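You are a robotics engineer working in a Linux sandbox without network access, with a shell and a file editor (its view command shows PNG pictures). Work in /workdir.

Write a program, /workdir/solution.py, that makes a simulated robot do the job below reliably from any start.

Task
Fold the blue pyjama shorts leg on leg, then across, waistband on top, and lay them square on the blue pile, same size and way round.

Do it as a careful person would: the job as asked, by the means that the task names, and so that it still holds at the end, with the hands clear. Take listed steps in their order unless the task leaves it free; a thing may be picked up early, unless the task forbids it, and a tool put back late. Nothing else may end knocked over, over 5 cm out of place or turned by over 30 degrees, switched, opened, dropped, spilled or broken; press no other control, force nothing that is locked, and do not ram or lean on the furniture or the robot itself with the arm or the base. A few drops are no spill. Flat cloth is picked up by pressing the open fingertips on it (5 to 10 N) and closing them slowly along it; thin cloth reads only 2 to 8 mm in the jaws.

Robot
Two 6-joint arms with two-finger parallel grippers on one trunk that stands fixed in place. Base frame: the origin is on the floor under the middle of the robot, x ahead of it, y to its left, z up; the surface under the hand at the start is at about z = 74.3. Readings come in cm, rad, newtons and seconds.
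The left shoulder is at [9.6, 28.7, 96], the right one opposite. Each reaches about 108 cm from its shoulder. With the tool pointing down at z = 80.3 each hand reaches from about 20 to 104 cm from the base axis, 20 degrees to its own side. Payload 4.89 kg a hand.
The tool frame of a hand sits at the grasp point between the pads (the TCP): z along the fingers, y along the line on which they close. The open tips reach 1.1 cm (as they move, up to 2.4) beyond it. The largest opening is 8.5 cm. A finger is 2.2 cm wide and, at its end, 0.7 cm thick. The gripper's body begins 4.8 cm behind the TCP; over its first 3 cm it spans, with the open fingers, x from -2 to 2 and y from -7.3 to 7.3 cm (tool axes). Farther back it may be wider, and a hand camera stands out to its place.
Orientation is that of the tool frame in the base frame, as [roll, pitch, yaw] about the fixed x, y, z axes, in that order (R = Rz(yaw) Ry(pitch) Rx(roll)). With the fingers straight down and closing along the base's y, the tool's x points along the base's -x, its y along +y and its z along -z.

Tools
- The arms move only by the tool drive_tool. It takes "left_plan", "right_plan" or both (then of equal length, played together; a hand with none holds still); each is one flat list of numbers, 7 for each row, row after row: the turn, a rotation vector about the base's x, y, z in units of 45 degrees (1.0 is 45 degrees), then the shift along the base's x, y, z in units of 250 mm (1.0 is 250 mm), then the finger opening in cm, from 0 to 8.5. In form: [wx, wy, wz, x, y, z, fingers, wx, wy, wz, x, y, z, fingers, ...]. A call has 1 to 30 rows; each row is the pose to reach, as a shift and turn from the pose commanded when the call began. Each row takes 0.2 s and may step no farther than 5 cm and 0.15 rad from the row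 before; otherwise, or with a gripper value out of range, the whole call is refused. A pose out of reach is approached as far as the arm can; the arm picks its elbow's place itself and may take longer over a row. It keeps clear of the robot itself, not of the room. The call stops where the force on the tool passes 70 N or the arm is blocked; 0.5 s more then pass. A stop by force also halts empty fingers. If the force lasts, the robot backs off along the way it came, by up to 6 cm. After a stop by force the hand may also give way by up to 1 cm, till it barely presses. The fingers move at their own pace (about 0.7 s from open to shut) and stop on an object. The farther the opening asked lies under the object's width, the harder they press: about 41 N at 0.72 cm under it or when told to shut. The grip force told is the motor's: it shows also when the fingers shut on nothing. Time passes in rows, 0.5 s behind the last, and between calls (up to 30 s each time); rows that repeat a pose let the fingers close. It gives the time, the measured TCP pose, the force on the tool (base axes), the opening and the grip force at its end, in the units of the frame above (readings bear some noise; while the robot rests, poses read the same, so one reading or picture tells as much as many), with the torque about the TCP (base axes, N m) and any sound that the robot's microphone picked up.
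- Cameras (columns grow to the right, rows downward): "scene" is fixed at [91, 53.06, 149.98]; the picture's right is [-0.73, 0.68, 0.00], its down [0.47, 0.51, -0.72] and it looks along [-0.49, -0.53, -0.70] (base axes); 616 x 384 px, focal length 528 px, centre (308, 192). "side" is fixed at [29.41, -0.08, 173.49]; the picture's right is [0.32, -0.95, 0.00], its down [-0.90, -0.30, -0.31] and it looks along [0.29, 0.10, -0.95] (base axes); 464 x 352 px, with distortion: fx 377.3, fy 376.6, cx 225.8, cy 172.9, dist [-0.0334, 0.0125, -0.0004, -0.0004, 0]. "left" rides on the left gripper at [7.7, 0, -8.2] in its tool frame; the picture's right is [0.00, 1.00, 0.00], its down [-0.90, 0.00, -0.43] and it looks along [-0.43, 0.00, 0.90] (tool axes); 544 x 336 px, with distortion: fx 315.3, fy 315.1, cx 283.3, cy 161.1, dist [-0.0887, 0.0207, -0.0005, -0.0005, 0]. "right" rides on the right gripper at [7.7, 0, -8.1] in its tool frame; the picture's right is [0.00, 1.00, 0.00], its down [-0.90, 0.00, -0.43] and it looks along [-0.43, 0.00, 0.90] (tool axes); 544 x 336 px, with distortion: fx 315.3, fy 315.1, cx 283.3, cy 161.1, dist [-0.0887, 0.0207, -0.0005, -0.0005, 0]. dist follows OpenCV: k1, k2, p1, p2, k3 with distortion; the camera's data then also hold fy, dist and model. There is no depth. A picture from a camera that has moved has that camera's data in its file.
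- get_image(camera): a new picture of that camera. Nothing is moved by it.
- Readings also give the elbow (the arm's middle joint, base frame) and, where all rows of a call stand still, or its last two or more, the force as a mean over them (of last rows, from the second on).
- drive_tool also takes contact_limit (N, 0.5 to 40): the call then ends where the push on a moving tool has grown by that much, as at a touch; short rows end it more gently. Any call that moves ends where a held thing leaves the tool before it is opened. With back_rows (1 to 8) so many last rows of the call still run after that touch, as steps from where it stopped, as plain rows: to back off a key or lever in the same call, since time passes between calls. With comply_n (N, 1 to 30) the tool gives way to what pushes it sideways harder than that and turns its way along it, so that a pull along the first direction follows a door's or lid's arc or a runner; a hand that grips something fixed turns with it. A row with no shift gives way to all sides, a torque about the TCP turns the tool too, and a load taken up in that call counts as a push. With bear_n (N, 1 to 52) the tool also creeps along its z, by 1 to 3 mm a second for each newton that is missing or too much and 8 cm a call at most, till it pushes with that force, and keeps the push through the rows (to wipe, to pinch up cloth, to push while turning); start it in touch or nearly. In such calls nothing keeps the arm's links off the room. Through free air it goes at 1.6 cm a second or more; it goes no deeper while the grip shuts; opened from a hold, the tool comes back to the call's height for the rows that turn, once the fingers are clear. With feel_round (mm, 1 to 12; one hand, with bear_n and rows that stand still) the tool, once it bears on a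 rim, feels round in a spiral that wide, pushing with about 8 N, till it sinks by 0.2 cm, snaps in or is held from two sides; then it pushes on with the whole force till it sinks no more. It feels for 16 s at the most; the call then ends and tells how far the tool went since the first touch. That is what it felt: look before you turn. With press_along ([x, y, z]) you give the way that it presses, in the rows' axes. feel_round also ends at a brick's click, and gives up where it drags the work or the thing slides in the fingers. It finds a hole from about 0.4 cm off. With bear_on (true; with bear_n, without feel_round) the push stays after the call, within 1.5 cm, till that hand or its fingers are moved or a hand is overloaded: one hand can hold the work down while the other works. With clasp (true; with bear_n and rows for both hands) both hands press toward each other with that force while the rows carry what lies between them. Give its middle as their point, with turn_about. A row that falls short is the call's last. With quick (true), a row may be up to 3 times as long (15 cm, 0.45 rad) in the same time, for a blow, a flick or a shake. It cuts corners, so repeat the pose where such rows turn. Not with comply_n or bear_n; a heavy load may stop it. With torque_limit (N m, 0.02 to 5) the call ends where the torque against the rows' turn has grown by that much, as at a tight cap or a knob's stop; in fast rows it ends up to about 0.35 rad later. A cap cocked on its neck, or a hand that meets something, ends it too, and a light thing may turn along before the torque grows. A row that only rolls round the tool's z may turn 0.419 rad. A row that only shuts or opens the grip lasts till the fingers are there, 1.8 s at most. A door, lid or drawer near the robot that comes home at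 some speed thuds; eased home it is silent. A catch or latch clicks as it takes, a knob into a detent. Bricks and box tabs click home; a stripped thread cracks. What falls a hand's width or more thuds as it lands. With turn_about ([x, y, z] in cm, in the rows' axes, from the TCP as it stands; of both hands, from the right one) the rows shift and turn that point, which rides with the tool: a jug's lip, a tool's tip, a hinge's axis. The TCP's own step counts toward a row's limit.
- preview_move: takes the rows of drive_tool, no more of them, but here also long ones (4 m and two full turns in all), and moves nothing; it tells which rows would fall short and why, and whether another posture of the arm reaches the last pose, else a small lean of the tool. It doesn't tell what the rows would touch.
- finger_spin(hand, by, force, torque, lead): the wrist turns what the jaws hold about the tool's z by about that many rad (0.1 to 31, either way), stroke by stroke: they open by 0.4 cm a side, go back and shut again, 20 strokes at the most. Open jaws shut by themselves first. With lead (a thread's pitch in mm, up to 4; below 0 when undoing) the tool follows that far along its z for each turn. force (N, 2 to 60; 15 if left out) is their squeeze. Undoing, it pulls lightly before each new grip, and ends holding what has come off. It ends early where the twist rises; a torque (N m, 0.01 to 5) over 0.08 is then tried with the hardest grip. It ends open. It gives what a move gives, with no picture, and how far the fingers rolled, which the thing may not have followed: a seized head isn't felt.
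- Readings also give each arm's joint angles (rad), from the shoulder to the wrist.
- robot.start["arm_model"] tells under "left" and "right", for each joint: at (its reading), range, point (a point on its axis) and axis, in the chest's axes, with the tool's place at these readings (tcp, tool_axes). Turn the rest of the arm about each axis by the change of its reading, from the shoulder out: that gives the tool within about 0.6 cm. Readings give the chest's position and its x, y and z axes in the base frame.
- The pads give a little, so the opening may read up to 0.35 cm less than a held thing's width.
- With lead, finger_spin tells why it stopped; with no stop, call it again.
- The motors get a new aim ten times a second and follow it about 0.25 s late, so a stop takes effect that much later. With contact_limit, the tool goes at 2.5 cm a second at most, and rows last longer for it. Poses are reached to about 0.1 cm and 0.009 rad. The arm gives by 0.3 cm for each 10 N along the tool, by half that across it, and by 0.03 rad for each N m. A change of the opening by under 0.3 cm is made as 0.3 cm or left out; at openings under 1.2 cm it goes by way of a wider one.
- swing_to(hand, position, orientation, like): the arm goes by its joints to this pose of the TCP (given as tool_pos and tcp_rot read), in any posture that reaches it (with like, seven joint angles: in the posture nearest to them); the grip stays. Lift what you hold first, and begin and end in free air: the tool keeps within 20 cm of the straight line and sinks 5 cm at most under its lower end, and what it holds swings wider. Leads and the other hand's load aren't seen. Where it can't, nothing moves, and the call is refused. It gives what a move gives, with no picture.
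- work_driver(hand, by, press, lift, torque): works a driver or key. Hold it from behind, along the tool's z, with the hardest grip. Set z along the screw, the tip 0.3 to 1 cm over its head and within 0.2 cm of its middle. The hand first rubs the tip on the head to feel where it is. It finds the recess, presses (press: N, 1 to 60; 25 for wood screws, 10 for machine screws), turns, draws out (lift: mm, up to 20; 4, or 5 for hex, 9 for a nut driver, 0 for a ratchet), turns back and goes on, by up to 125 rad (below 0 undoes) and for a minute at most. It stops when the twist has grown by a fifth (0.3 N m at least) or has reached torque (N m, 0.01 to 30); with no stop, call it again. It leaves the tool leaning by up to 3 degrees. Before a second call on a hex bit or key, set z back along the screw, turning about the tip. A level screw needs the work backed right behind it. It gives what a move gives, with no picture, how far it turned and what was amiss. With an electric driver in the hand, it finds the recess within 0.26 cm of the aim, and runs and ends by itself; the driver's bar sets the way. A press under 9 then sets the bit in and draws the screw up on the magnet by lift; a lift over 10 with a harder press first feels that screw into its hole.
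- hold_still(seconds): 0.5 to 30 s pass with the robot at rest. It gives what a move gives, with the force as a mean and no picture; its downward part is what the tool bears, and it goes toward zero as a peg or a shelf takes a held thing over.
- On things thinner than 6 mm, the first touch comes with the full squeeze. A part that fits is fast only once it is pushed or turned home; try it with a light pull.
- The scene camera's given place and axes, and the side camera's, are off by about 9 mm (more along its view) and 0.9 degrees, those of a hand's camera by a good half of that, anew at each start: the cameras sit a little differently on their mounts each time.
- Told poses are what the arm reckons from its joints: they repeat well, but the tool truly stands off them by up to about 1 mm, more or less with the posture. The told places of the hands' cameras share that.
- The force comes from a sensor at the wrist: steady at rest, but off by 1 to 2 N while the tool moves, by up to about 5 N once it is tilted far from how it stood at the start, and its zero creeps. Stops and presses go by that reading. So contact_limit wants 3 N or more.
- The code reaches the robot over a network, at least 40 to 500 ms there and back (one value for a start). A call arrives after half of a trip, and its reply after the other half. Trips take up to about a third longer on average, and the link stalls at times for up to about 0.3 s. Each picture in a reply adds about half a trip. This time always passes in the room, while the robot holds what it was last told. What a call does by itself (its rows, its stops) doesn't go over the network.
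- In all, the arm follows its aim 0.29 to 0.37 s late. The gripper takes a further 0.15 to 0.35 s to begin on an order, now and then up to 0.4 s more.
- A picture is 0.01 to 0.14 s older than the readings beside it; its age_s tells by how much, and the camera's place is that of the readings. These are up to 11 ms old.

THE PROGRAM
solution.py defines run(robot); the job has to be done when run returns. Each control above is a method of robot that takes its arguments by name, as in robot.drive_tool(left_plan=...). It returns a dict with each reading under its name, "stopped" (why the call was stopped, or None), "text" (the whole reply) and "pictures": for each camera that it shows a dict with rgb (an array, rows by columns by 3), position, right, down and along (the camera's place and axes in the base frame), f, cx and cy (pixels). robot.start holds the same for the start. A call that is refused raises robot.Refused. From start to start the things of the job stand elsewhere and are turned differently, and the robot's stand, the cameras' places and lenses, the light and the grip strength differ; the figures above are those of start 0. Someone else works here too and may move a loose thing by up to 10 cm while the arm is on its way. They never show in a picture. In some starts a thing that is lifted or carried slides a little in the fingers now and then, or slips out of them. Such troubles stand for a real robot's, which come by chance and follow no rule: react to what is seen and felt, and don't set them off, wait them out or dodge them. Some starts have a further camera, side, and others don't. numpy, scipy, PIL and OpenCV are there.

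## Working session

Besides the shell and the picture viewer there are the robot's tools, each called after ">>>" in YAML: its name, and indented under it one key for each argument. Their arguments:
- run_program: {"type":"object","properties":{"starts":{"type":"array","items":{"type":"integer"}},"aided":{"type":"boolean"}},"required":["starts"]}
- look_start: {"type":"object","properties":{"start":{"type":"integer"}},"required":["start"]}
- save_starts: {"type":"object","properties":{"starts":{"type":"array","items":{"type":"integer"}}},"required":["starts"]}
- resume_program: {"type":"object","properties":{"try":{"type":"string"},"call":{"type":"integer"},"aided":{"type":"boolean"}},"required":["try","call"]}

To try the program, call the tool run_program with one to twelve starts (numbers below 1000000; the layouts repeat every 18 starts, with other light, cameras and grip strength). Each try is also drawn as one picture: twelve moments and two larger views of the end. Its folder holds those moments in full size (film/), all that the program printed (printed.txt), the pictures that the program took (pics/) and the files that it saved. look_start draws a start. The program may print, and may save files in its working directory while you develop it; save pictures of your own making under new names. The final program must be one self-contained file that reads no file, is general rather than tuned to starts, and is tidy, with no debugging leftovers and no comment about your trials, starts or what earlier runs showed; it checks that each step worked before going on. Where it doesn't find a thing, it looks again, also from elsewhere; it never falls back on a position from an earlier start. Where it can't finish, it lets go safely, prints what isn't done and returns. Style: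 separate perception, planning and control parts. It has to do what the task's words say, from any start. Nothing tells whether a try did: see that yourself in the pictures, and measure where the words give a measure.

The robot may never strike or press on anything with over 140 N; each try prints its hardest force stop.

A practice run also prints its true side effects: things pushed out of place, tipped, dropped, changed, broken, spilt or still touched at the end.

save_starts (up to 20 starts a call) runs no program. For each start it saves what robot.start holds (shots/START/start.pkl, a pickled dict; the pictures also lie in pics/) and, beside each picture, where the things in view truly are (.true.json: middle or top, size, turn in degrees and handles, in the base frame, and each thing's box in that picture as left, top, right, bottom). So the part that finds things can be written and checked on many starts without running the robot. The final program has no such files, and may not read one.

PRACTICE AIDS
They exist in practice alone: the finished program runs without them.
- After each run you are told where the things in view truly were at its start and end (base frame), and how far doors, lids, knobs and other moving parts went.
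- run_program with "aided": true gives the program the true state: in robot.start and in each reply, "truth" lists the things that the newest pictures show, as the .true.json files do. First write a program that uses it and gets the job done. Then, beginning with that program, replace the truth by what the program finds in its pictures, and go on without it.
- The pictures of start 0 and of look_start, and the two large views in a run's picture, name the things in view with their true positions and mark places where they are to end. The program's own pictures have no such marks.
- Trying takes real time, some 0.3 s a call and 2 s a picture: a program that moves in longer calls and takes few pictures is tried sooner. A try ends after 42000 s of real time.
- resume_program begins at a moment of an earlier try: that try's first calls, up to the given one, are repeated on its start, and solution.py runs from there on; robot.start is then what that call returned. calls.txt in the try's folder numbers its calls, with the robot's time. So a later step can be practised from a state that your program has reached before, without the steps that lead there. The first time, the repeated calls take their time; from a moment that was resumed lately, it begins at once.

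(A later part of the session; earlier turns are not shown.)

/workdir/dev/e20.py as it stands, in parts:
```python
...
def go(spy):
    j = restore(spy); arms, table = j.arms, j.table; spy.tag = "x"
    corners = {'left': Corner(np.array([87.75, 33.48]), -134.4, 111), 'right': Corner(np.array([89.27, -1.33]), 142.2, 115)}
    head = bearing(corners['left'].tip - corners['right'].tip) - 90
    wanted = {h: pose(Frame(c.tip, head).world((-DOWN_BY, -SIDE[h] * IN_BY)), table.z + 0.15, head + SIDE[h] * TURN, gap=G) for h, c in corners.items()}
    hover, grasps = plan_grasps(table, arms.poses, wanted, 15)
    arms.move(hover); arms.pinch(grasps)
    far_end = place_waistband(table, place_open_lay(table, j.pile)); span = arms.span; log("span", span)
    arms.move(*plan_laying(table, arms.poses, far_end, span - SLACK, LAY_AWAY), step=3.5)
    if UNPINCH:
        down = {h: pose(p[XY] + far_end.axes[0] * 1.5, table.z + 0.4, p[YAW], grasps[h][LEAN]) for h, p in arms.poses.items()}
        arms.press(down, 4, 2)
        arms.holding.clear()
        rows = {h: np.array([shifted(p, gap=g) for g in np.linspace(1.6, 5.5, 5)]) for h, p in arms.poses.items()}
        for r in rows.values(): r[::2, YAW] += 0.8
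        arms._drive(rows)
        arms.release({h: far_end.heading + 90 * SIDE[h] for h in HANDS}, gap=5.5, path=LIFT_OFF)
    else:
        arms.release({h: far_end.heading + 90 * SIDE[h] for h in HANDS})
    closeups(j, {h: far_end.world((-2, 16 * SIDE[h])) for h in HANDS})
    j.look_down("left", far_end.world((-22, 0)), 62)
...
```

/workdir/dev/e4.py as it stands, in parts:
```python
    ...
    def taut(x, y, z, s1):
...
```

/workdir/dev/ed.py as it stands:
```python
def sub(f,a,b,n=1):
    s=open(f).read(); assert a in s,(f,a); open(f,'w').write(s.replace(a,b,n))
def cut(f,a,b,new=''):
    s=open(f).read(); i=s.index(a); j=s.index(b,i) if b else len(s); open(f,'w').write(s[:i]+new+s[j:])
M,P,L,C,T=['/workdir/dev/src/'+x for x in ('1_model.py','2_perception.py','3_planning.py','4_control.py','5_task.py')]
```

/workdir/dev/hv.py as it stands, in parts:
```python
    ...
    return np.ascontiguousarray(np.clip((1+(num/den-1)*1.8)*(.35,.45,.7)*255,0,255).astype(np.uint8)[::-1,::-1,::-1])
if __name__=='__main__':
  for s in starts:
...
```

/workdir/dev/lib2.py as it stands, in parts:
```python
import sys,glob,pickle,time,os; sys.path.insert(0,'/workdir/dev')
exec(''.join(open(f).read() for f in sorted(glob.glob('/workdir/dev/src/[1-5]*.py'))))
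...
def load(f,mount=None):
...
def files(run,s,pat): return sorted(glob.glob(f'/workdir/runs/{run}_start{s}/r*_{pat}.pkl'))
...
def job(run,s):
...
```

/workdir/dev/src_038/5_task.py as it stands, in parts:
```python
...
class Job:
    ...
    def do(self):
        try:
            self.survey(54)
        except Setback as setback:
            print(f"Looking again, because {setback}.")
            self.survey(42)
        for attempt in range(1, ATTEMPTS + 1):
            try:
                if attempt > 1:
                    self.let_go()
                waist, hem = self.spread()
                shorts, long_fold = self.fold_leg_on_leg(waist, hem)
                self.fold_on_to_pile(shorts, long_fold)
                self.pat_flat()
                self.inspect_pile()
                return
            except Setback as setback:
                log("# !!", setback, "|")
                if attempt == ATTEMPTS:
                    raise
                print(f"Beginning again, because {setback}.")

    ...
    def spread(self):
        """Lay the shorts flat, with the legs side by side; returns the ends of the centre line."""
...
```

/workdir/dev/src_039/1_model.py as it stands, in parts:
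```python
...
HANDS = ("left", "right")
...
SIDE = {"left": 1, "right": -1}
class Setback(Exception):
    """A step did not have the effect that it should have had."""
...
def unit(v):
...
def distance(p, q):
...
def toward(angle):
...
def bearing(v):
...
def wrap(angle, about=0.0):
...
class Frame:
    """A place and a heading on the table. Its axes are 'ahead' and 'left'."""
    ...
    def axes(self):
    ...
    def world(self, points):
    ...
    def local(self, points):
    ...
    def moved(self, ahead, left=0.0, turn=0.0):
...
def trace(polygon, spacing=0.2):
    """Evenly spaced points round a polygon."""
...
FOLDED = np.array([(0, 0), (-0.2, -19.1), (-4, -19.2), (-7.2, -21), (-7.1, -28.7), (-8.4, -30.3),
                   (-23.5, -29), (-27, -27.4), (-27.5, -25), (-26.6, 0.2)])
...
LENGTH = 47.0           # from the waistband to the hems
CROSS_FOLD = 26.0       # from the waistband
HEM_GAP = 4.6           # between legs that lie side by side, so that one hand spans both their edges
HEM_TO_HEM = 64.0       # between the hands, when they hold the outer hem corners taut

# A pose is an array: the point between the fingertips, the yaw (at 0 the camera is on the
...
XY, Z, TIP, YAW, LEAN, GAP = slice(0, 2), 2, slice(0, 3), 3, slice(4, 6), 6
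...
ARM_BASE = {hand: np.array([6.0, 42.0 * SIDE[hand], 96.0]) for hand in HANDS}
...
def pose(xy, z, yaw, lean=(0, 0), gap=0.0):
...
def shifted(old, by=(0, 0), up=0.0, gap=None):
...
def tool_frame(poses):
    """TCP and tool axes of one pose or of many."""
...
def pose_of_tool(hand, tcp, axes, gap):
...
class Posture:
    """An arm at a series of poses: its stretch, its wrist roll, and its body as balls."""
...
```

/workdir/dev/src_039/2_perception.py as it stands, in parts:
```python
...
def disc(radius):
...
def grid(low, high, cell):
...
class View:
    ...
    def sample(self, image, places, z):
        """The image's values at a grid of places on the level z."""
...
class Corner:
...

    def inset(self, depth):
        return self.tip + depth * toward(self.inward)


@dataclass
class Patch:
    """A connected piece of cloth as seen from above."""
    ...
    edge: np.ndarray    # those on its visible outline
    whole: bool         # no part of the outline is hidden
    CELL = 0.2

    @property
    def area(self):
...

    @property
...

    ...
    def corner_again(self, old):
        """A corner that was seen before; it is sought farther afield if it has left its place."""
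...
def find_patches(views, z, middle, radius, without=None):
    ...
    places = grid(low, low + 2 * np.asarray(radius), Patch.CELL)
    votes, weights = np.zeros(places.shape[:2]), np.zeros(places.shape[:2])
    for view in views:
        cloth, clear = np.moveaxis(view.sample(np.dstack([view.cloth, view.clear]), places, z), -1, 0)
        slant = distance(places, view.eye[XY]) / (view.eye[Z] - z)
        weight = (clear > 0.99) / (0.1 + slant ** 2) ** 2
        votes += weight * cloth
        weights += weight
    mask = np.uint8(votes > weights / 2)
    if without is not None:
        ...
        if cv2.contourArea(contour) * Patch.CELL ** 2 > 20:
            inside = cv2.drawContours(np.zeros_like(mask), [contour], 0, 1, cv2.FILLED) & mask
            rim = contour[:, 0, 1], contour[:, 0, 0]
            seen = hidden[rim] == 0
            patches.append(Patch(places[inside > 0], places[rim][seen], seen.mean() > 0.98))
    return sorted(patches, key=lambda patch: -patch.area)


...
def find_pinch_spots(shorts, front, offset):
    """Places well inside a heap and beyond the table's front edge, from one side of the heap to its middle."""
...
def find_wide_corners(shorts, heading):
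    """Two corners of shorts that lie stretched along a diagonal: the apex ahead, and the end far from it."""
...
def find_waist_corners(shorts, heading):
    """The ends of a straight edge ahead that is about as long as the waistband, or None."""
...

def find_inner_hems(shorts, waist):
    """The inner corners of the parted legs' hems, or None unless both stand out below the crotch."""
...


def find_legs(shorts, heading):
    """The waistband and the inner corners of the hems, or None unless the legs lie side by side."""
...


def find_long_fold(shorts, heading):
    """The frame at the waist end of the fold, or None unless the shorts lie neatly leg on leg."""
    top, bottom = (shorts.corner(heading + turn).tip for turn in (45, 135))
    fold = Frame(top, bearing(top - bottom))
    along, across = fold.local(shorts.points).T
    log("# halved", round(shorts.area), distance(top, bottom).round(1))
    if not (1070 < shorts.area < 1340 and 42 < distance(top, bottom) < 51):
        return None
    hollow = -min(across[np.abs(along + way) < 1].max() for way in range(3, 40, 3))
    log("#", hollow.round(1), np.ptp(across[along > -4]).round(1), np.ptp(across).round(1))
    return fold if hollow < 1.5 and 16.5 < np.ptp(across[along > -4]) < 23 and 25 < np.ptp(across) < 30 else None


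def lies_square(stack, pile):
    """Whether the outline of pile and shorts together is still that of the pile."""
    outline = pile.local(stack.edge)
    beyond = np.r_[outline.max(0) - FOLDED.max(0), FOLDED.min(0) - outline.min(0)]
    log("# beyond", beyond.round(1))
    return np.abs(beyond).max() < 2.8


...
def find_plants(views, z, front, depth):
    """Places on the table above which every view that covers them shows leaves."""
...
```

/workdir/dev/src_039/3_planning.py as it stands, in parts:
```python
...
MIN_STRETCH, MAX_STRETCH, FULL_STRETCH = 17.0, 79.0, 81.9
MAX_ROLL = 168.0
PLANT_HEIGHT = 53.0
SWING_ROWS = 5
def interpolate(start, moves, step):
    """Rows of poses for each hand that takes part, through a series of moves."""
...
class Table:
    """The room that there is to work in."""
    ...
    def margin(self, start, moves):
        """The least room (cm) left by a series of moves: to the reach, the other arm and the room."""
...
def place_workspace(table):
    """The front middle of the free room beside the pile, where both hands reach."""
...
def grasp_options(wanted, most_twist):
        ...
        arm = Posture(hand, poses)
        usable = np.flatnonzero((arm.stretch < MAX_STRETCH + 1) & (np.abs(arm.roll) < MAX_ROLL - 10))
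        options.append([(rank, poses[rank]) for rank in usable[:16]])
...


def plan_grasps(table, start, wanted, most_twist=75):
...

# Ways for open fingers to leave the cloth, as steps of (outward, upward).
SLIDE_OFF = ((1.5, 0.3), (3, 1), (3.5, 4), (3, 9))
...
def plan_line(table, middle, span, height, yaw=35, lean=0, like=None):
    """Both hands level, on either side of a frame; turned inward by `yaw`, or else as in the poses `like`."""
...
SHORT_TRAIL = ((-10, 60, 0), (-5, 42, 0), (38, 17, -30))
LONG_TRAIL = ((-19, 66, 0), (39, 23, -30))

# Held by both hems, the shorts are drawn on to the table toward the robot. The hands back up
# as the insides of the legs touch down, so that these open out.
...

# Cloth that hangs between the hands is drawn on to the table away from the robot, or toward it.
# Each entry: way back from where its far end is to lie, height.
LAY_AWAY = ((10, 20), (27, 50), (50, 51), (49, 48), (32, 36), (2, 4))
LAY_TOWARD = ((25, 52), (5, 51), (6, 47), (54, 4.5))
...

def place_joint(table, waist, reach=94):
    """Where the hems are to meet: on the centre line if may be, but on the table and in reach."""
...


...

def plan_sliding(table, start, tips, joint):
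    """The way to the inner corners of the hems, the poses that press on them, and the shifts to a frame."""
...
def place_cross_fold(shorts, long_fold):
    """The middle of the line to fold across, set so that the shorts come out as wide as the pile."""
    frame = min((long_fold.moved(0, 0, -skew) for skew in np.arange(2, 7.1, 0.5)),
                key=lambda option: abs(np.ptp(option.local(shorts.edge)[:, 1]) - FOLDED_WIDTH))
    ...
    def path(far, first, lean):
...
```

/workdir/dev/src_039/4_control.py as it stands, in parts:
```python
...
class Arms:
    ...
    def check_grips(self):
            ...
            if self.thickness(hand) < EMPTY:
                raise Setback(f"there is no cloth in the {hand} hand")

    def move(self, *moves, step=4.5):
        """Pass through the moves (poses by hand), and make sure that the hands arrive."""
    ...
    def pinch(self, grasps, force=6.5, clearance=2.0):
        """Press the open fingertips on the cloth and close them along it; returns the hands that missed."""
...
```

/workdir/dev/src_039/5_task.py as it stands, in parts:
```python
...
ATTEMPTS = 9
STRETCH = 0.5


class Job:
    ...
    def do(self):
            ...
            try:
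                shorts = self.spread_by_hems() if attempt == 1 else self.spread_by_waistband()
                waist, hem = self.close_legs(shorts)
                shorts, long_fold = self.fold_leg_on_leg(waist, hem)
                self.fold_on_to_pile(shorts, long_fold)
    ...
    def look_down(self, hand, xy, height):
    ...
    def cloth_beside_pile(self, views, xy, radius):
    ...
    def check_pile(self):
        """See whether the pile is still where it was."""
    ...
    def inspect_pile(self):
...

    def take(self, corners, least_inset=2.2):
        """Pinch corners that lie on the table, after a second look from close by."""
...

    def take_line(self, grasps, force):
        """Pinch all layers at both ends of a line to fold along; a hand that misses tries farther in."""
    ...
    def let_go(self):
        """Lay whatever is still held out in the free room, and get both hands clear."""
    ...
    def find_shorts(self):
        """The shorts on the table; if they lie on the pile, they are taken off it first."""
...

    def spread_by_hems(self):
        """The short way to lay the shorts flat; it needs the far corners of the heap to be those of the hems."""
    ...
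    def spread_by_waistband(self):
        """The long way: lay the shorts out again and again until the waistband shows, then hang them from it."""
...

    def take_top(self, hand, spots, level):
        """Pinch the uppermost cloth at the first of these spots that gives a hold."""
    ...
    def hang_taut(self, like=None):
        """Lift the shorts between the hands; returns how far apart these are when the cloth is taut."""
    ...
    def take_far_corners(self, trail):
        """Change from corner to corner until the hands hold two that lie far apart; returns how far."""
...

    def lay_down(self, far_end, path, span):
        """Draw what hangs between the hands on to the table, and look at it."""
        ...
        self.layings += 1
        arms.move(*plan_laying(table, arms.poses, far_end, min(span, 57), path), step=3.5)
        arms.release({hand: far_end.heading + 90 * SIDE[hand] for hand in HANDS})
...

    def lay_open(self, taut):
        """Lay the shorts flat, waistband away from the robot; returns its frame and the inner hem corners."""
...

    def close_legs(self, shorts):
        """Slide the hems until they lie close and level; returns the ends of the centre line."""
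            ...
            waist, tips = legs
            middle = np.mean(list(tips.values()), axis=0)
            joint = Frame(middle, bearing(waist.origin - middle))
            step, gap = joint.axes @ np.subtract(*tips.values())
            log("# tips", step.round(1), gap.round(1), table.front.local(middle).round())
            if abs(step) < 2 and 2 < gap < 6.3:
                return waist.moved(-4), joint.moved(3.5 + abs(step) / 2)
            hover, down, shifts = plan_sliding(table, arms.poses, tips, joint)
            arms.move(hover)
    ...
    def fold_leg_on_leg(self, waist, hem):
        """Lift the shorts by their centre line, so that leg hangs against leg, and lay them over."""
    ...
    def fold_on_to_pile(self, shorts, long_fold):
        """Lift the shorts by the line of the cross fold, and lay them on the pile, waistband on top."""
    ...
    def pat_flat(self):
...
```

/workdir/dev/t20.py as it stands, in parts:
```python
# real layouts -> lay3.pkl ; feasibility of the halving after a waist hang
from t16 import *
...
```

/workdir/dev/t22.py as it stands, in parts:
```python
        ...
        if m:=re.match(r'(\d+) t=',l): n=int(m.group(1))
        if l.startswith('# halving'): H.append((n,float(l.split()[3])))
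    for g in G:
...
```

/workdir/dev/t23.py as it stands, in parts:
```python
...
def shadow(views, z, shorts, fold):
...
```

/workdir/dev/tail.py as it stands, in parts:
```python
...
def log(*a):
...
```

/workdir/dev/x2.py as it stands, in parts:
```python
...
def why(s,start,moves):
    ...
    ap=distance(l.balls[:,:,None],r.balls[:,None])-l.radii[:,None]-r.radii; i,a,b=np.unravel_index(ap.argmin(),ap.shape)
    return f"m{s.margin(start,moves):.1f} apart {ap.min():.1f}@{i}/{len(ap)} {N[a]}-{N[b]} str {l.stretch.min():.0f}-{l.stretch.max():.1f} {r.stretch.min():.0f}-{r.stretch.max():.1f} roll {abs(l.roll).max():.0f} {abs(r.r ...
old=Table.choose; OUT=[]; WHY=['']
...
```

```bash
cd /workdir/dev; cat > /tmp/ed1.py <<'EOF'
import sys; sys.path.insert(0,'/workdir/dev')
from ed import *
sub(M,"HEM_GAP = 4.6 ","HEM_GAP = 3.0 ")
sub(M,"HEM_TO_HEM = 64.0       # between the hands, when they hold the outer hem corners taut\n",
      "HEM_TO_HEM = 64.0       # between the hands, when they hold the outer hem corners taut\n"
      "WAIST_SPAN = 29.5       # likewise for the ends of the waistband\n")
# perception
cut(P,"def find_inner_hems","def find_legs")
sub(P,'''    whole: bool         # no part of the outline is hidden
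''','''    whole: bool         # no part of the outline is hidden
    shadow: np.ndarray  # how much darker each point is than the cloth on both sides of it
''')
sub(P,'''    votes, weights = np.zeros(places.shape[:2]), np.zeros(places.shape[:2])
    for view in views:
        cloth, clear = np.moveaxis(view.sample(np.dstack([view.cloth, view.clear]), places, z), -1, 0)
''','''    votes, shadows, weights = np.zeros((3, *places.shape[:2]))
    for view in views:
        layers = np.dstack([view.cloth, view.clear, np.log(view.rgb[..., 2] + 0.02)])
        cloth, clear, light = cv2.split(view.sample(layers, places, z))
''')
sub(P,'''        weights += weight
''','''        shadows += weight * cv2.morphologyEx(cv2.GaussianBlur(light, (0, 0), 1.9), cv2.MORPH_BLACKHAT, disc(7))
        weights += weight
''')
sub(P,'''            inside = cv2.drawContours(np.zeros_like(mask), [contour], 0, 1, cv2.FILLED) & mask
''','''            inside = np.nonzero(cv2.drawContours(np.zeros_like(mask), [contour], 0, 1, cv2.FILLED) & mask)
''')
sub(P,'''            patches.append(Patch(places[inside > 0], places[rim][seen], seen.mean() > 0.98))
''','''            patches.append(Patch(places[inside], places[rim][seen], seen.mean() > 0.98,
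                                 shadows[inside] / weights[inside]))
''')
cut(P,"def find_long_fold","def lies_square",'''def find_long_fold(shorts, heading):
    """The frame at the waist end of the fold, or None unless the shorts lie neatly leg on leg."""
    top, bottom = (shorts.corner(heading + turn).tip for turn in (45, 135))
    log("# halved", round(shorts.area), distance(top, bottom).round(1))
    if not (1090 < shorts.area < 1340 and 42 < distance(top, bottom) < 51):
        return None
    fold = Frame(top, bearing(top - bottom))
    along, across = fold.local(shorts.points).T
    hollow = -min(across[np.abs(along + way) < 1].max() for way in range(3, 40, 3))
    plain = (along < -7) & (across < -5) & (cKDTree(shorts.edge).query(shorts.points)[0] > 2.5)
    crease = np.percentile(shorts.shadow[plain], 99.5)
    log("#", hollow.round(1), np.ptp(across[along > -4]).round(1), np.ptp(across).round(1), crease.round(2))
    neat = hollow < 1.5 and crease < 0.19 and 16.5 < np.ptp(across[along > -4]) < 23 and 27.3 < np.ptp(across) < 30.3
    return fold if neat else None


''')
sub(P,"np.abs(beyond).max() < 2.8","np.abs(beyond).max() < 2.3")
# planning
cut(L,"# Held by both hems, the shorts","# Cloth that hangs between the hands")
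cut(L,"def place_joint","def plan_sliding",'''def place_laying(table, pile):
    """Where to begin laying the shorts toward the robot: in reach, and clear of the pile and the plants."""
    pile_edge = cKDTree(pile.world(trace(FOLDED, 1)))
    ahead = max(3, 32 - table.front.world((0, 35))[0])
    places = sorted(product(range(0, 15), range(26, 42), range(-14, 7, 4)),
                    key=lambda p: p[0] + 0.2 * abs(p[1] - 34) + 0.25 * abs(p[2] + 2))
    for short, left, turn in places:
        far_end = table.front.moved(ahead - short, left, turn).moved(57)
        right_side = far_end.world([(-way, -28) for way in range(20, 50, 3)])
        reach = max(distance(far_end.world((0, 27 * SIDE[hand])), ARM_BASE[hand][XY]) for hand in HANDS)
        if pile_edge.query(right_side)[0].min() > 3 and reach < 104.5:
            hands = plan_line(table, far_end.moved(-5), WIDEST_SPAN, 51, lean=25)
            if table.margin(hands, [hands]) >= 0:
                return far_end
    raise Setback("there is no room to lay the shorts out")


def place_waistband(table):
    """Where to lay the waistband, so that the legs lie beside the pile with their hems in both hands' reach."""
    hems = table.front.moved(max(2, 32 - table.front.world((0, 32))[0]), 32)
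    while distance(hems.world((5, 0)), ARM_BASE["right"][XY]) > UPRIGHT_REACH + 2:
        hems = hems.moved(0, -1, 1.3)
    return hems.moved(LENGTH)


def place_joint(waist, tips):
    """Where the inner corners of the hems are to meet: half way, or as far left as the right hand reaches."""
    for share in np.linspace(0.5, 0, 6):
        joint = tips["right"] + share * (tips["left"] - tips["right"])
        if distance(joint, ARM_BASE["right"][XY]) < UPRIGHT_REACH:
            break
    return Frame(joint, bearing(waist.origin - joint))


''')
sub(L,"MAX_ROLL = 168.0\n","UPRIGHT_REACH = 90.0    # on the table, with the fingers straight down\nWIDEST_SPAN = 57.0      # between the hands while they lay the shorts down\nMAX_ROLL = 168.0\n")
sub(L,'''# Ways for open fingers''','''def plan_corner_grasps(table, start, corners, deeper, band_heading):
    """Pinches across corners, or else along the waistband, which would keep a pinched corner's point."""
    def grasp(hand, corner):
        if band_heading is None:
            return pose(corner.tip + (2.2 + deeper) * toward(corner.inward), table.z + 0.15, corner.inward, gap=5)
        spot = Frame(corner.tip, band_heading).world((-2 - deeper, -SIDE[hand] * (2.6 + deeper)))
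        return pose(spot, table.z + 0.15, band_heading, gap=4.5)

    return plan_grasps(table, start, {hand: grasp(hand, corner) for hand, corner in corners.items()})


# Ways for open fingers''')
sub(P,'''
    def inset(self, depth):
        return self.tip + depth * toward(self.inward)
''','')
# task
sub(T,"STRETCH = 0.5\n","")
sub(T,'''                shorts = self.spread_by_hems() if attempt == 1 else self.spread_by_waistband()
                waist, hem = self.close_legs(shorts)
''','''                if attempt > 1:
                    self.let_go()
                    self.check_pile()
                shorts = self.spread(self.find_shorts())
                waist, hem = self.close_legs(shorts)
''')
cut(T,"    def take(self","    def take_line",'''    def take(self, corners, band_heading=None):
        """Pinch corners that lie on the table, after a second look from close by."""
        table, arms = self.table, self.arms
        for deeper in (0, 0.8, 1.8):
            arms.move(plan_corner_grasps(table, arms.poses, corners, deeper, band_heading)[0])
            for hand, corner in corners.items():
                patches = self.cloth_beside_pile([arms.look(hand)], corner.tip, 20)
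                if patches:
                    corners[hand] = patches[0].corner_again(corner)
            log("take", corners)
            hover, grasps = plan_corner_grasps(table, arms.poses, corners, deeper, band_heading)
            arms.move(hover)
            corners = {hand: corners[hand] for hand in arms.pinch(grasps)}
            if not corners:
                return
        raise Setback("a corner would not be pinched")

''')
cut(T,"    def spread_by_hems","    def take_top",'''    def spread(self, shorts):
        """Lay the shorts out until the waistband shows, then hang them from it and lay them flat."""
        table, heading = self.table, self.near.heading
        far_end = place_laying(table, self.pile)
        for _ in range(5):
            waist = shorts.area > 800 and find_waist_corners(shorts, heading)
            wide = np.ptp(self.near.local(shorts.edge)[:, 1]) > LENGTH
            log("# pick", round(shorts.area), "W" if waist else "w" if wide else "h")
            if self.layings > 4 or not (waist or wide):
                shorts = self.lay_down(far_end, LAY_TOWARD, self.untangle(shorts) - 2)
            elif not waist:
                self.take(find_wide_corners(shorts, heading))
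                shorts = self.lay_down(far_end, LAY_TOWARD, self.hang_taut(like=self.arms.poses) - 2)
            else:
                span = self.take_waistband(waist)
                shorts = self.lay_down(place_waistband(table), LAY_AWAY, span)
                if span > WAIST_SPAN - 2.5 and find_legs(shorts, heading):
                    return shorts
        raise Setback("the shorts would not lie flat")

    def untangle(self, shorts):
        """Get a hold on two corners that lie far apart; returns how far."""
        self.layings = 0
        if shorts.area < 620:       # a heap
            self.take_top("left", find_pinch_spots(shorts, self.table.front, (4, 6)), 0)
            return self.take_far_corners(SHORT_TRAIL)
        if shorts.area > 1000:      # if they lie double, this takes the upper leg alone
            self.take_top("left", find_pinch_spots(shorts, self.table.front, (0, -9)), 0)
        else:
            self.take({"left": shorts.sharp_corner(self.near.heading + 20)})
        return self.take_far_corners(LONG_TRAIL)

''')
sub(T,'''    def lay_down(self''','''    def take_waistband(self, corners):
        """Pinch both ends of the waistband and draw it straight; returns how far apart the hands are."""
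        arms = self.arms
        self.take(corners, band_heading=bearing(corners["left"].tip - corners["right"].tip) - 90)
        arms.move({hand: shifted(p, -0.7 * SIDE[hand] * self.near.axes[1], up=2) for hand, p in arms.poses.items()})
        arms.tighten(WAIST_SPAN + 5, 0.3)
        log("span", arms.span)
        return arms.span

    def lay_down(self''')
sub(T,"min(span, 57)","min(span, WIDEST_SPAN)")
cut(T,"    def lay_open","    def close_legs")
sub(T,'''            middle = np.mean(list(tips.values()), axis=0)
            joint = Frame(middle, bearing(waist.origin - middle))
            step, gap = joint.axes @ np.subtract(*tips.values())
            log("# tips", step.round(1), gap.round(1), table.front.local(middle).round())
            if abs(step) < 2 and 2 < gap < 6.3:
                return waist.moved(-4), joint.moved(3.5 + abs(step) / 2)
''','''            joint = place_joint(waist, tips)
            middle = Frame((tips["left"] + tips["right"]) / 2, joint.heading)
            step, gap = joint.axes @ (tips["left"] - tips["right"])
            log("# tips", step.round(1), gap.round(1), table.front.local(middle.origin).round())
            if abs(step) < 1.7 and abs(gap - HEM_GAP) < 1.4:
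                return waist.moved(-4), middle.moved(3.5 + abs(step) / 2)
''')
sub(L,"np.arange(2, 7.1, 0.5)","np.arange(2, 6.1, 0.5)")
EOF
python /tmp/ed1.py; cat > dry.py <<'EOF'
# kinematic dry run: fake robot + fake perception, on measured layouts.  dry.py 'seeds' [layouts]
from lib2 import *
import builtins,inspect,traceback,lib2; builtins.log=lambda *a: None
LAY=pickle.load(open('lay3.pkl','rb'))
N=sum([[n]*k for n,k in (('upper',9),('elbow',4),('fore',9),('w1',4),('w2',4),('tool',5),('knuck',4),('cam',2))],[])
def why(s,start,moves):
    rows=interpolate(start,[{**start,**moves[0]},*moves[1:]],6); l,r=[Posture(h,rows[h]) for h in HANDS]
    ap=distance(l.balls[:,:,None],r.balls[:,None])-l.radii[:,None]-r.radii; i,a,b=np.unravel_index(ap.argmin(),ap.shape)
    return f"m{s.margin(start,moves):.1f} apart {ap.min():.1f}@{i}/{len(ap)} {N[a]}-{N[b]} str {l.stretch.min():.0f}-{l.stretch.max():.1f} {r.stretch.min():.0f}-{r.stretch.max():.1f} roll {abs(l.roll).max():.0f} {abs(r.roll).max():.0f} low {min((x.balls[...,2]-x.radii).min() for x in (l,r))-s.z:.1f}"
old=Table.choose; OUT=[]; WHY=['']
def choose(s,start,options):
    seen=[]
    try:
        r=old(s,start,(seen.append(o) or o for o in options)); w=inspect.stack(0)[1].function
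        if os.environ.get('V') and w in('plan_laying','plan_sliding'): OUT.append(f'{w[5:8]}{len(seen)-1}')
        return r
    except Setback: WHY[0]=why(s,start,max(seen,key=lambda m:s.margin(start,m))) if seen else 'none'; raise
Table.choose=choose
class FA(Arms):
    def __init__(s): s.P={'left':pose((55,30),105,0,gap=8.5),'right':pose((55,-30),105,0,gap=8.5)}; s.holding=set(); s.t=0; s.robot=s; s.gap={h:8.5 for h in HANDS}; s.reading={'stopped':None}; s.slip=1e9; s.empty=None
    def drive_tool(s,**k):
        for h in k: s.P[h[:-5]][GAP]=0
        if os.environ.get('V') and inspect.stack(0)[3].function=='take_waistband': OUT.append([p[YAW:GAP].round().astype(int).tolist() for p in s.P.values()])
        return s.reading
    poses=property(lambda s:{h:p.copy() for h,p in s.P.items()})
    def _drive(s,rows,**k):
        n=len(next(iter(rows.values())))
        if s.t>s.slip and s.holding: s.slip=1e9; s.empty=rng.choice(sorted(s.holding)); n=rng.integers(1,n+1); rows={h:r[:n] for h,r in rows.items()}
        mv=[{h:r[i] for h,r in rows.items()} for i in range(n)]
        if s.T.margin(s.P,mv)<-1: OUT.append("\n    MARGIN "+'/'.join(f.function for f in inspect.stack(0)[1:4])+' '+why(s.T,s.P,mv))
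        for h,r in rows.items():
            t,a=tool_frame(np.vstack([s.P[h],r])); assert distance(t[1:],t[:-1]).max()<5 and Rotation.from_matrix(a[1:]@a[:-1].transpose(0,2,1)).magnitude().max()<.15 and n<=30
            s.P[h]=pose_of_tool(h,*tool_frame(r[-1]),r[-1,GAP]); s.gap[h]=r[-1,GAP]
        s.t+=len(r)*.2+.7
    def thickness(s,h): return 0 if h==s.empty else .6
    def look(s,h): s.t+=.4
    def push(s,h): return max(0,(s.floor-s.P[h][Z])/.03)
    def feel(s,m):
        for h in m: s.P[h][Z]=s.floor
    def tighten(s,longest,slack):
        l,r=s.P.values(); w=unit(l[XY]-r[XY]); d=min(longest,s.taut.pop(0))-s.span
        s.move({h:shifted(p,SIDE[h]*w*d/2) for h,p in s.P.items()},step=.5)
def setup(n,seed):
    keys=[k for k in LAY if k%18==n]; z,o,hd,depth,pl,pc,yaw=LAY[keys[seed%len(keys)]]; jit=seed>0
    j=Job.__new__(Job); j.arms=FA(); j.arms.floor=z+.3; d=jit*rng.uniform(-1,1,2); j.pile=Frame(pc+d,yaw); f=Frame(o+d,hd)
    j.table=Table(z,f,depth,pl+d); j.Q=[]; j.arms.T=j.table; j.near=place_workspace(j.table); j.seen_at=f.world((21,24)); j.layings=0
    class P:
        whole=True; middle=j.seen_at
        def corner(s,outward,*a): return Corner(j.near.world(j.Q.pop(0)),wrap(outward+180+jit*rng.normal()*20),90)
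        sharp_corner=corner; corner_again=lambda s,c:c
    j.S=[]; j.cloth_beside_pile=lambda *a:[(j.S.pop(0) or P)() if j.S else P()]
    return j,f
lib2.find_pile=lambda *a:None; lib2.find_patches=lambda *a:[1]; lib2.lies_square=lambda *a:True
def patch(fr,poly,mirror=True):
    poly=np.array(poly,float)
    if mirror: poly=np.vstack([poly,poly[::-1]*(1,-1)])
    G=grid((-60,-40),(5,40),.2); m=np.zeros(G.shape[:2],np.uint8); cv2.fillPoly(m,[np.int32((poly+(60,40))[:,::-1]/.2)],1)
    return Patch(fr.world(G[m>0]),fr.world(trace(poly)),True,np.zeros(m.sum()))
TENT=[(0,17.5),(-4,17.5),(-17,23),(-37,30),(-36,20),(-26,0)]
LEGS=lambda g:[(0,18),(-4,18),(-25,26),(-45,24),(-45,g),(-27,.6),(-27,0)]
oph=lib2.place_halving; END=[0]
def ph(*a): r=oph(*a); END[0]=r[0]; return r
lib2.place_halving=ph
opj=lib2.place_joint; JOINT=[0]
def pj(*a): JOINT[0]=opj(*a); return JOINT[0]
lib2.place_joint=pj
if __name__=='__main__':
  for n,seed in product(map(int,sys.argv[2:]) if sys.argv[2:] else range(18),eval(sys.argv[1])):
    rng=np.random.default_rng(100*seed+n); jit=seed>0; R=lambda *s:jit*rng.normal(size=len(s))*s
    j,f=setup(n,seed); a=j.arms; z=j.table.z; OUT.clear(); WHY[0]=''; builtins.log=lambda *x: OUT.append(x[1:]) if x[0] in('# ahead','# halving') else None
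    if seed>=100: a.slip=rng.uniform(10,200)
    def rest():
        w=place_waistband(j.table).moved(*R(1,1,2)); g=6+R(1.3)[0]; a.taut+=[29.5+R(1)[0],38+R(1)[0]]
        return [lambda:patch(st.moved(*((-14,0,0)+R(1.5,1,3))),TENT),None,None,lambda:patch(w,LEGS(g)),lambda:patch(JOINT[0].moved(45),LEGS(1.5)),lambda:patch(END[0].moved(23,2),[(0,0),(0,-18.5),(-4,-18.5),(-21,-26),(-47,-28.5),(-45,0)],False)]
    def once(): j.fold_on_to_pile(*j.fold_leg_on_leg(*j.close_legs(j.spread(j.find_shorts()))))
    try:
      try:
        st=place_laying(j.table,j.pile); OUT+=[f.local(st.origin).round(),round(st.heading-f.heading)]
        j.Q=[(16,-3)+R(3,5),(3,8)+R(2,6)]; a.taut=[42+R(4)[0],64]; j.S=[lambda:patch(f.moved(31,24),[(0,10),(-20,10)])]+[None]*4+rest()
        once(); a.floor=z+4; j.pat_flat(); a.floor=z+.3; j.inspect_pile(); OUT.append(round(a.t)); a.slip=1e9
        j.let_go(); j.check_pile(); a.floor=z+4; j.S=[lambda:patch(f.moved(31,24),[(0,2),(-2,2)]),lambda:patch(j.near.moved(35,-6),[(0,10),(-35,10)])]; op=j.check_pile
        def tl(): a.floor=z+.3; op()
        j.check_pile=tl; j.Q=[(14,6)+R(3,7),(3,8)+R(2,6),(14,0)+R(3,5)]; a.taut=[48,44,62,62]; w3=st.moved(-20)
        j.S+=[None]*7+[lambda:patch(w3,[(-30,30),(-24,20),(0,rng.choice([-1,1])*16),(-24,-20),(-30,-30),(-35,-20),(-35,20)],False),None,None]+rest(); once()
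      except Setback as e:
        if 'no cloth' not in str(e): raise
        OUT.append(('slip',a.empty,traceback.extract_tb(e.__traceback__)[2].name)); j.let_go(); j.check_pile(); j.look_down('left',j.seen_at,55)
      print(n,seed,'ok',*OUT)
    except Setback as e:
        print(n,seed,'FAIL',e,*OUT,[t.name for t in traceback.extract_tb(e.__traceback__)][2:6],WHY[0])
EOF
(V=1 python dry.py '[0]' 0 1 2 3 4 5 6 7 8 > a.txt 2>&1 &  V=1 python dry.py '[0]' 9 10 11 12 13 14 15 16 17 > b.txt 2>&1; wait); cat a.txt b.txt | sed 's/array//g'
```

```text
0 0 FAIL the arms have no room for the next move [60. 32.] -2 ['spread', 'lay_down', 'plan_laying', 'choose'] m-0.4 apart 27.7@20/22 upper-tool str 23-62.2 27-67.6 roll 85 15 low 8.0
1 0 ok [60. 32.] -2 lay9 [[-6, 0, 0], [-6, 0, 0]] lay0 sli0 ('left', 0, 40) (([ 4. , -3.1]),) 222 lay9 lay3 [[-6, 0, 0], [-6, 0, 0]] lay0 sli0 ('left', 0, 40) (([ 4. , -3.1]),)
2 0 FAIL the arms have no room for the next move [65. 32.] -2 ['spread', 'lay_down', 'plan_laying', 'choose'] m-0.2 apart 37.4@0/21 elbow-elbow str 22-78.6 23-78.6 roll 57 29 low 9.4
3 0 ok [60. 32.] -2 lay0 [[2, 0, 0], [2, 0, 0]] lay0 sli0 ('left', 0, 0) (([ 4. , -3.1]),) 222 lay0 
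    MARGIN move/tighten/hang_taut m-1.6 apart 37.0@16/17 elbow-elbow str 58-58.0 63-64.4 roll 176 79 low 15.9 lay0 
    MARGIN move/lay_down/spread m-1.5 apart 37.1@0/22 elbow-elbow str 58-78.4 63-78.7 roll 176 83 low 15.9 
    MARGIN move/release/lay_down m-1.9 apart 38.5@4/5 elbow-elbow str 23-26.1 27-33.3 roll 177 83 low 7.6 [[2, 0, 0], [2, 0, 0]] lay0 sli0 ('left', 0, 0) (([ 4. , -3.1]),)
4 0 ok [53. 30.] -2 lay0 [[-4, 0, 0], [-4, 20, -1]] lay0 sli0 ('left', 30, 0) (([ 4. , -3.1]),) 228 lay0 lay0 
    MARGIN move/release/lay_down m-1.1 apart 39.4@0/6 upper-w2 str 36-42.6 42-45.8 roll 174 67 low 7.6 [[-4, 0, 0], [-4, 20, -1]] lay0 sli0 ('left', 30, 0) (([ 4. , -3.1]),)
5 0 ok [60. 32.] -2 lay0 [[-7, 0, 0], [-8, 0, 0]] lay0 sli0 ('left', 10, 20) (([ 4. , -3.1]),) 223 lay0 lay4 [[-7, 0, 0], [-8, 0, 0]] lay0 sli0 ('left', 10, 20) (([ 4. , -3.1]),)
6 0 ok [60. 32.] -2 lay3 [[-5, 0, 0], [-5, 0, 0]] lay0 sli0 ('left', 10, 0) (([-0. , -2.4]),) 224 lay3 
    MARGIN move/tighten/hang_taut m-1.2 apart 38.6@0/17 knuck-tool str 61-61.1 61-62.8 roll 174 77 low 16.8 lay0 
    MARGIN move/lay_down/spread m-1.2 apart 40.1@0/22 elbow-elbow str 61-78.6 61-78.8 roll 174 82 low 16.8 
    MARGIN move/lay_down/spread m-1.1 apart 40.6@6/22 elbow-elbow str 26-78.0 27-78.2 roll 172 82 low 7.5 
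    MARGIN move/release/lay_down m-1.8 apart 41.7@4/5 elbow-elbow str 26-33.3 26-31.1 roll 177 81 low 7.6 [[-5, 0, 0], [-5, 0, 0]] lay0 sli0 ('left', 10, 0) (([-0. , -2.4]),)
7 0 ok [60. 32.] -2 lay15 [[-7, 0, 0], [-7, 0, 0]] lay0 sli0 ('left', 0, 40) (([ 4. , -3.1]),) 221 lay15 lay15 [[-7, 0, 0], [-7, 0, 0]] lay0 sli0 ('left', 0, 40) (([ 4. , -3.1]),)
8 0 ok [60. 32.] -2 lay0 [[4, 0, 0], [4, 0, 0]] lay0 sli0 ('left', 0, 0) (([ 4. , -3.1]),) 223 lay0 
    MARGIN move/tighten/hang_taut m-1.3 apart 36.6@16/17 elbow-elbow str 57-57.7 63-64.6 roll 174 81 low 15.7 lay0 
    MARGIN move/lay_down/spread m-1.2 apart 36.7@0/22 elbow-elbow str 57-78.5 63-78.4 roll 174 83 low 15.7 
    MARGIN move/release/lay_down m-1.7 apart 37.8@4/5 elbow-elbow str 22-25.2 28-33.7 roll 176 84 low 7.6 [[4, 0, 0], [4, 0, 0]] lay0 sli0 ('left', 0, 0) (([ 4. , -3.1]),)
9 0 FAIL the arms have no room for the next move [60. 32.] -2 ['spread', 'lay_down', 'plan_laying', 'choose'] m-0.7 apart 35.9@0/22 elbow-elbow str 22-65.4 23-73.6 roll 64 27 low 8.0
10 0 FAIL the arms have no room for the next move [64. 32.] -2 ['spread', 'lay_down', 'plan_laying', 'choose'] m-0.2 apart 37.5@0/22 elbow-elbow str 23-78.5 22-78.7 roll 69 23 low 8.9
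11 0 ok [60. 32.] -2 lay16 
    MARGIN move/lay_down/spread m-1.3 apart 39.7@0/22 elbow-elbow str 61-78.2 66-78.3 roll 66 24 low 16.2 [[-3, 0, 0], [-2, 10, 0]] lay0 sli0 ('left', 10, 0) (([ 4. , -3.1]),) 223 lay16 
    MARGIN move/lay_down/spread m-1.3 apart 39.3@0/22 elbow-elbow str 61-78.2 66-78.3 roll 65 24 low 16.2 
    MARGIN move/tighten/hang_taut m-1.3 apart 37.0@0/17 elbow-elbow str 60-60.9 66-68.5 roll 174 64 low 16.2 lay3 
    MARGIN move/lay_down/spread m-1.2 apart 39.3@0/22 elbow-elbow str 61-77.6 66-78.1 roll 174 75 low 16.2 
    MARGIN move/lay_down/spread m-1.5 apart 35.9@20/21 upper-tool str 25-74.5 37-75.5 roll 174 74 low 7.5 
    MARGIN move/release/lay_down m-1.2 apart 35.9@0/1 upper-tool str 25-25.0 37-36.6 roll 174 59 low 7.3 
    MARGIN move/release/lay_down m-2.1 apart 37.3@0/6 upper-tool str 25-32.8 34-38.3 roll 178 67 low 7.6 [[-3, 0, 0], [-2, 10, 0]] lay0 sli0 ('left', 10, 0) (([ 4. , -3.1]),)
12 0 ok [57. 29.] -6 lay3 [[-1, 0, 0], [-1, 10, 0]] lay0 sli0 ('left', 10, 0) (([ 4. , -3.1]),) 224 lay3 lay5 [[-1, 0, 0], [-1, 10, 0]] lay0 sli0 ('left', 10, 0) (([ 4. , -3.1]),)
13 0 ok [65. 32.] -2 lay1 [[-4, 0, 0], [-4, 0, 0]] lay0 sli0 ('left', 0, 20) (([ 4. , -3.1]),) 222 lay1 lay19 [[-4, 0, 0], [-4, 0, 0]] lay0 sli0 ('left', 0, 20) (([ 4. , -3.1]),)
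14 0 ok [61. 32.] -2 lay15 [[4, 0, 0], [4, 0, 0]] lay0 sli0 ('left', 0, 0) (([ 4. , -3.1]),) 222 lay15 lay15 [[4, 0, 0], [4, 0, 0]] lay0 sli0 ('left', 0, 0) (([ 4. , -3.1]),)
Traceback (most recent call last):
  File "/workdir/dev/dry.py", line 70, in <module>
    j,f=setup(n,seed); a=j.arms; z=j.table.z; OUT.clear(); WHY[0]=''; builtins.log=lambda *x: OUT.append(x[1:]) if x[0] in('# ahead','# halving') else None
        ~~~~~^^^^^^^^
  File "/workdir/dev/dry.py", line 44, in setup
    keys=[k for k in LAY if k%18==n]; z,o,hd,depth,pl,pc,yaw=LAY[keys[seed%len(keys)]]; jit=seed>0
                                                                      ~~~~^~~~~~~~~~
ZeroDivisionError: integer modulo by zero
```

```bash
cd /workdir/dev; python - <<'EOF'
from ed import *
cut(L,"        if pile_edge.query(right_side)","    raise Setback(\"there is no room to lay the shorts out\")",'''        if (pile_edge.query(right_side)[0].min() < 3 or reach > 104.5
                or (distance(table.plants[:, None], far_end.world([(0, 30), (-6, 30)])) < 2).any()):
            continue
        moves = [plan_line(table, far_end.moved(-max(way, 1.5 * (reach - 100))), WIDEST_SPAN, height, lean=25)
                 for way, height in ((25, 48), (1, 48), (25, 30))]
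        if table.margin(moves[0], moves) >= 0:
            return far_end
''')
sub(L,"MAX_ROLL - 10","MAX_ROLL - 20")
from lib2 import *
D=pickle.load(open('lay3.pkl','rb'))
run,s='033','15'; j=job(run,s); t=j.table; t.plants=find_plants([load(f) for f in files(run,s,'survey')[:6]],74.3,t.front,t.depth)
D[15]=(t.z,t.front.origin,t.front.heading,t.depth,t.plants,j.pile.origin,j.pile.heading); pickle.dump(D,open('lay3.pkl','wb'))
EOF
cat > d2.sh <<'EOF'
(python dry.py "$1" 0 1 2 3 4 5 6 7 8 > a.txt 2>&1 &  python dry.py "$1" 9 10 11 12 13 14 15 16 17 > b.txt 2>&1; wait); cat a.txt b.txt | sed 's/array//g'
EOF
V=1 bash d2.sh '[0]' | cut -c1-200
```

```text
0 0 ok [56. 23.] -14 lay0 [[-17, 0, 0], [-17, 0, 0]] lay1 sli0 ('left', 0, 40) (([ 4. , -3.1]),) 223 lay0 lay0 [[-17, 0, 0], [-17, 0, 0]] lay1 sli0 ('left', 0, 40) (([ 4. , -3.1]),)
1 0 ok [59. 26.] -10 lay0 [[-13, 0, 0], [-13, 0, 0]] lay0 sli0 ('left', 0, 40) (([ 4. , -3.1]),) 223 lay0 lay15 [[-13, 0, 0], [-13, 0, 0]] lay0 sli0 ('left', 0, 40) (([ 4. , -3.1]),)
2 0 ok [62. 28.] -6 lay0 [[-5, 0, 0], [-5, 0, 0]] lay0 sli0 ('left', 0, 0) (([ 4. , -3.1]),) 222 lay0 lay15 [[-5, 0, 0], [-5, 0, 0]] lay0 sli0 ('left', 0, 0) (([ 4. , -3.1]),)
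3 0 ok [60. 32.] -2 lay0 [[2, 0, 0], [2, 0, 0]] lay0 sli0 ('left', 0, 0) (([ 4. , -3.1]),) 222 lay0 lay0 [[2, 0, 0], [2, 0, 0]] lay0 sli0 ('left', 0, 0) (([ 4. , -3.1]),)
4 0 ok [53. 30.] -2 lay0 [[-4, 0, 0], [-4, 20, -1]] lay0 sli0 ('left', 30, 0) (([ 4. , -3.1]),) 228 lay0 lay0 [[-4, 0, 0], [-4, 20, -1]] lay0 sli0 ('left', 30, 0) (([ 4. , -3.1]),)
5 0 ok [60. 32.] -2 lay0 [[-7, 0, 0], [-8, 0, 0]] lay0 sli0 ('left', 10, 20) (([ 4. , -3.1]),) 223 lay0 lay4 [[-7, 0, 0], [-8, 0, 0]] lay0 sli0 ('left', 10, 20) (([ 4. , -3.1]),)
6 0 ok [60. 30.] -2 lay0 [[-5, 0, 0], [-5, 0, 0]] lay0 sli0 ('left', 10, 0) (([-0. , -2.4]),) 224 lay0 lay0 [[-5, 0, 0], [-5, 0, 0]] lay0 sli0 ('left', 10, 0) (([-0. , -2.4]),)
7 0 ok [60. 27.] -6 lay0 [[-11, 0, 0], [-11, 0, 0]] lay0 sli0 ('left', 0, 40) (([ 4. , -3.1]),) 222 lay0 lay0 [[-11, 0, 0], [-11, 0, 0]] lay0 sli0 ('left', 0, 40) (([ 4. , -3.1]),)
8 0 ok [60. 32.] -2 lay0 [[4, 0, 0], [4, 0, 0]] lay0 sli0 ('left', 0, 0) (([ 4. , -3.1]),) 223 lay0 lay0 [[4, 0, 0], [4, 0, 0]] lay0 sli0 ('left', 0, 0) (([ 4. , -3.1]),)
9 0 ok [56. 25.] -14 lay0 [[-9, 0, 0], [-9, 0, 0]] lay0 sli0 ('left', 0, 0) (([ 4. , -3.1]),) 222 lay0 lay18 [[-9, 0, 0], [-9, 0, 0]] lay0 sli0 ('left', 0, 0) (([ 4. , -3.1]),)
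10 0 ok [62. 25.] -10 lay0 [[-8, 0, 0], [-8, 0, 0]] lay0 sli0 ('left', 0, 20) (([ 4. , -3.1]),) 223 lay0 lay0 [[-8, 0, 0], [-8, 0, 0]] lay0 sli0 ('left', 0, 20) (([ 4. , -3.1]),)
11 0 ok [55. 25.] -14 lay0 [[-14, 0, 0], [-14, 0, 0]] lay0 sli0 ('left', 10, 0) (([ 4. , -3.1]),) 222 lay0 lay0 [[-14, 0, 0], [-14, 0, 0]] lay0 sli0 ('left', 10, 0) (([ 4. , -3.1]),)
12 0 ok [57. 27.] -10 lay0 [[-5, 0, 0], [-5, 10, -1]] lay0 sli0 ('left', 10, 0) (([ 4. , -3.1]),) 224 lay0 lay0 [[-5, 0, 0], [-5, 10, -1]] lay0 sli0 ('left', 10, 0) (([ 4. , -3.1]),)
13 0 ok [65. 31.] -2 lay0 [[-3, 0, 0], [-3, 0, 0]] lay0 sli0 ('left', 0, 20) (([ 4. , -3.1]),) 222 lay0 lay18 [[-3, 0, 0], [-3, 0, 0]] lay0 sli0 ('left', 0, 20) (([ 4. , -3.1]),)
14 0 ok [59. 25.] -14 lay0 [[-8, 0, 0], [-8, 0, 0]] lay0 sli0 ('left', 0, 0) (([ 4. , -3.1]),) 223 lay0 lay0 [[-8, 0, 0], [-8, 0, 0]] lay0 sli0 ('left', 0, 0) (([ 4. , -3.1]),)
15 0 ok [60. 32.] -2 lay0 [[0, 0, 0], [0, 0, 0]] lay0 sli0 ('left', 0, 0) (([ 4. , -3.1]),) 223 lay0 lay0 [[0, 0, 0], [0, 0, 0]] lay0 sli0 ('left', 0, 0) (([ 4. , -3.1]),)
16 0 ok [49. 36.] 2 lay0 [[-1, 0, 0], [14, 29, 8]] lay3 sli0 ('left', 9, 60) (([ 4. , -3.1]),) 226 lay0 lay0 [[-1, 0, 0], [14, 29, 8]] lay3 sli0 ('left', 9, 60) (([ 4. , -3.1]),)
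17 0 ok [55. 36.] 2 lay3 [[-3, 0, 0], [-3, 10, -1]] lay0 sli0 ('left', 20, 20) (([-3.6, -0.2]),) 225 lay3 lay0 [[-3, 0, 0], [-3, 10, -1]] lay0 sli0 ('left', 20, 20) (([-3.6, -0.2]),)
```

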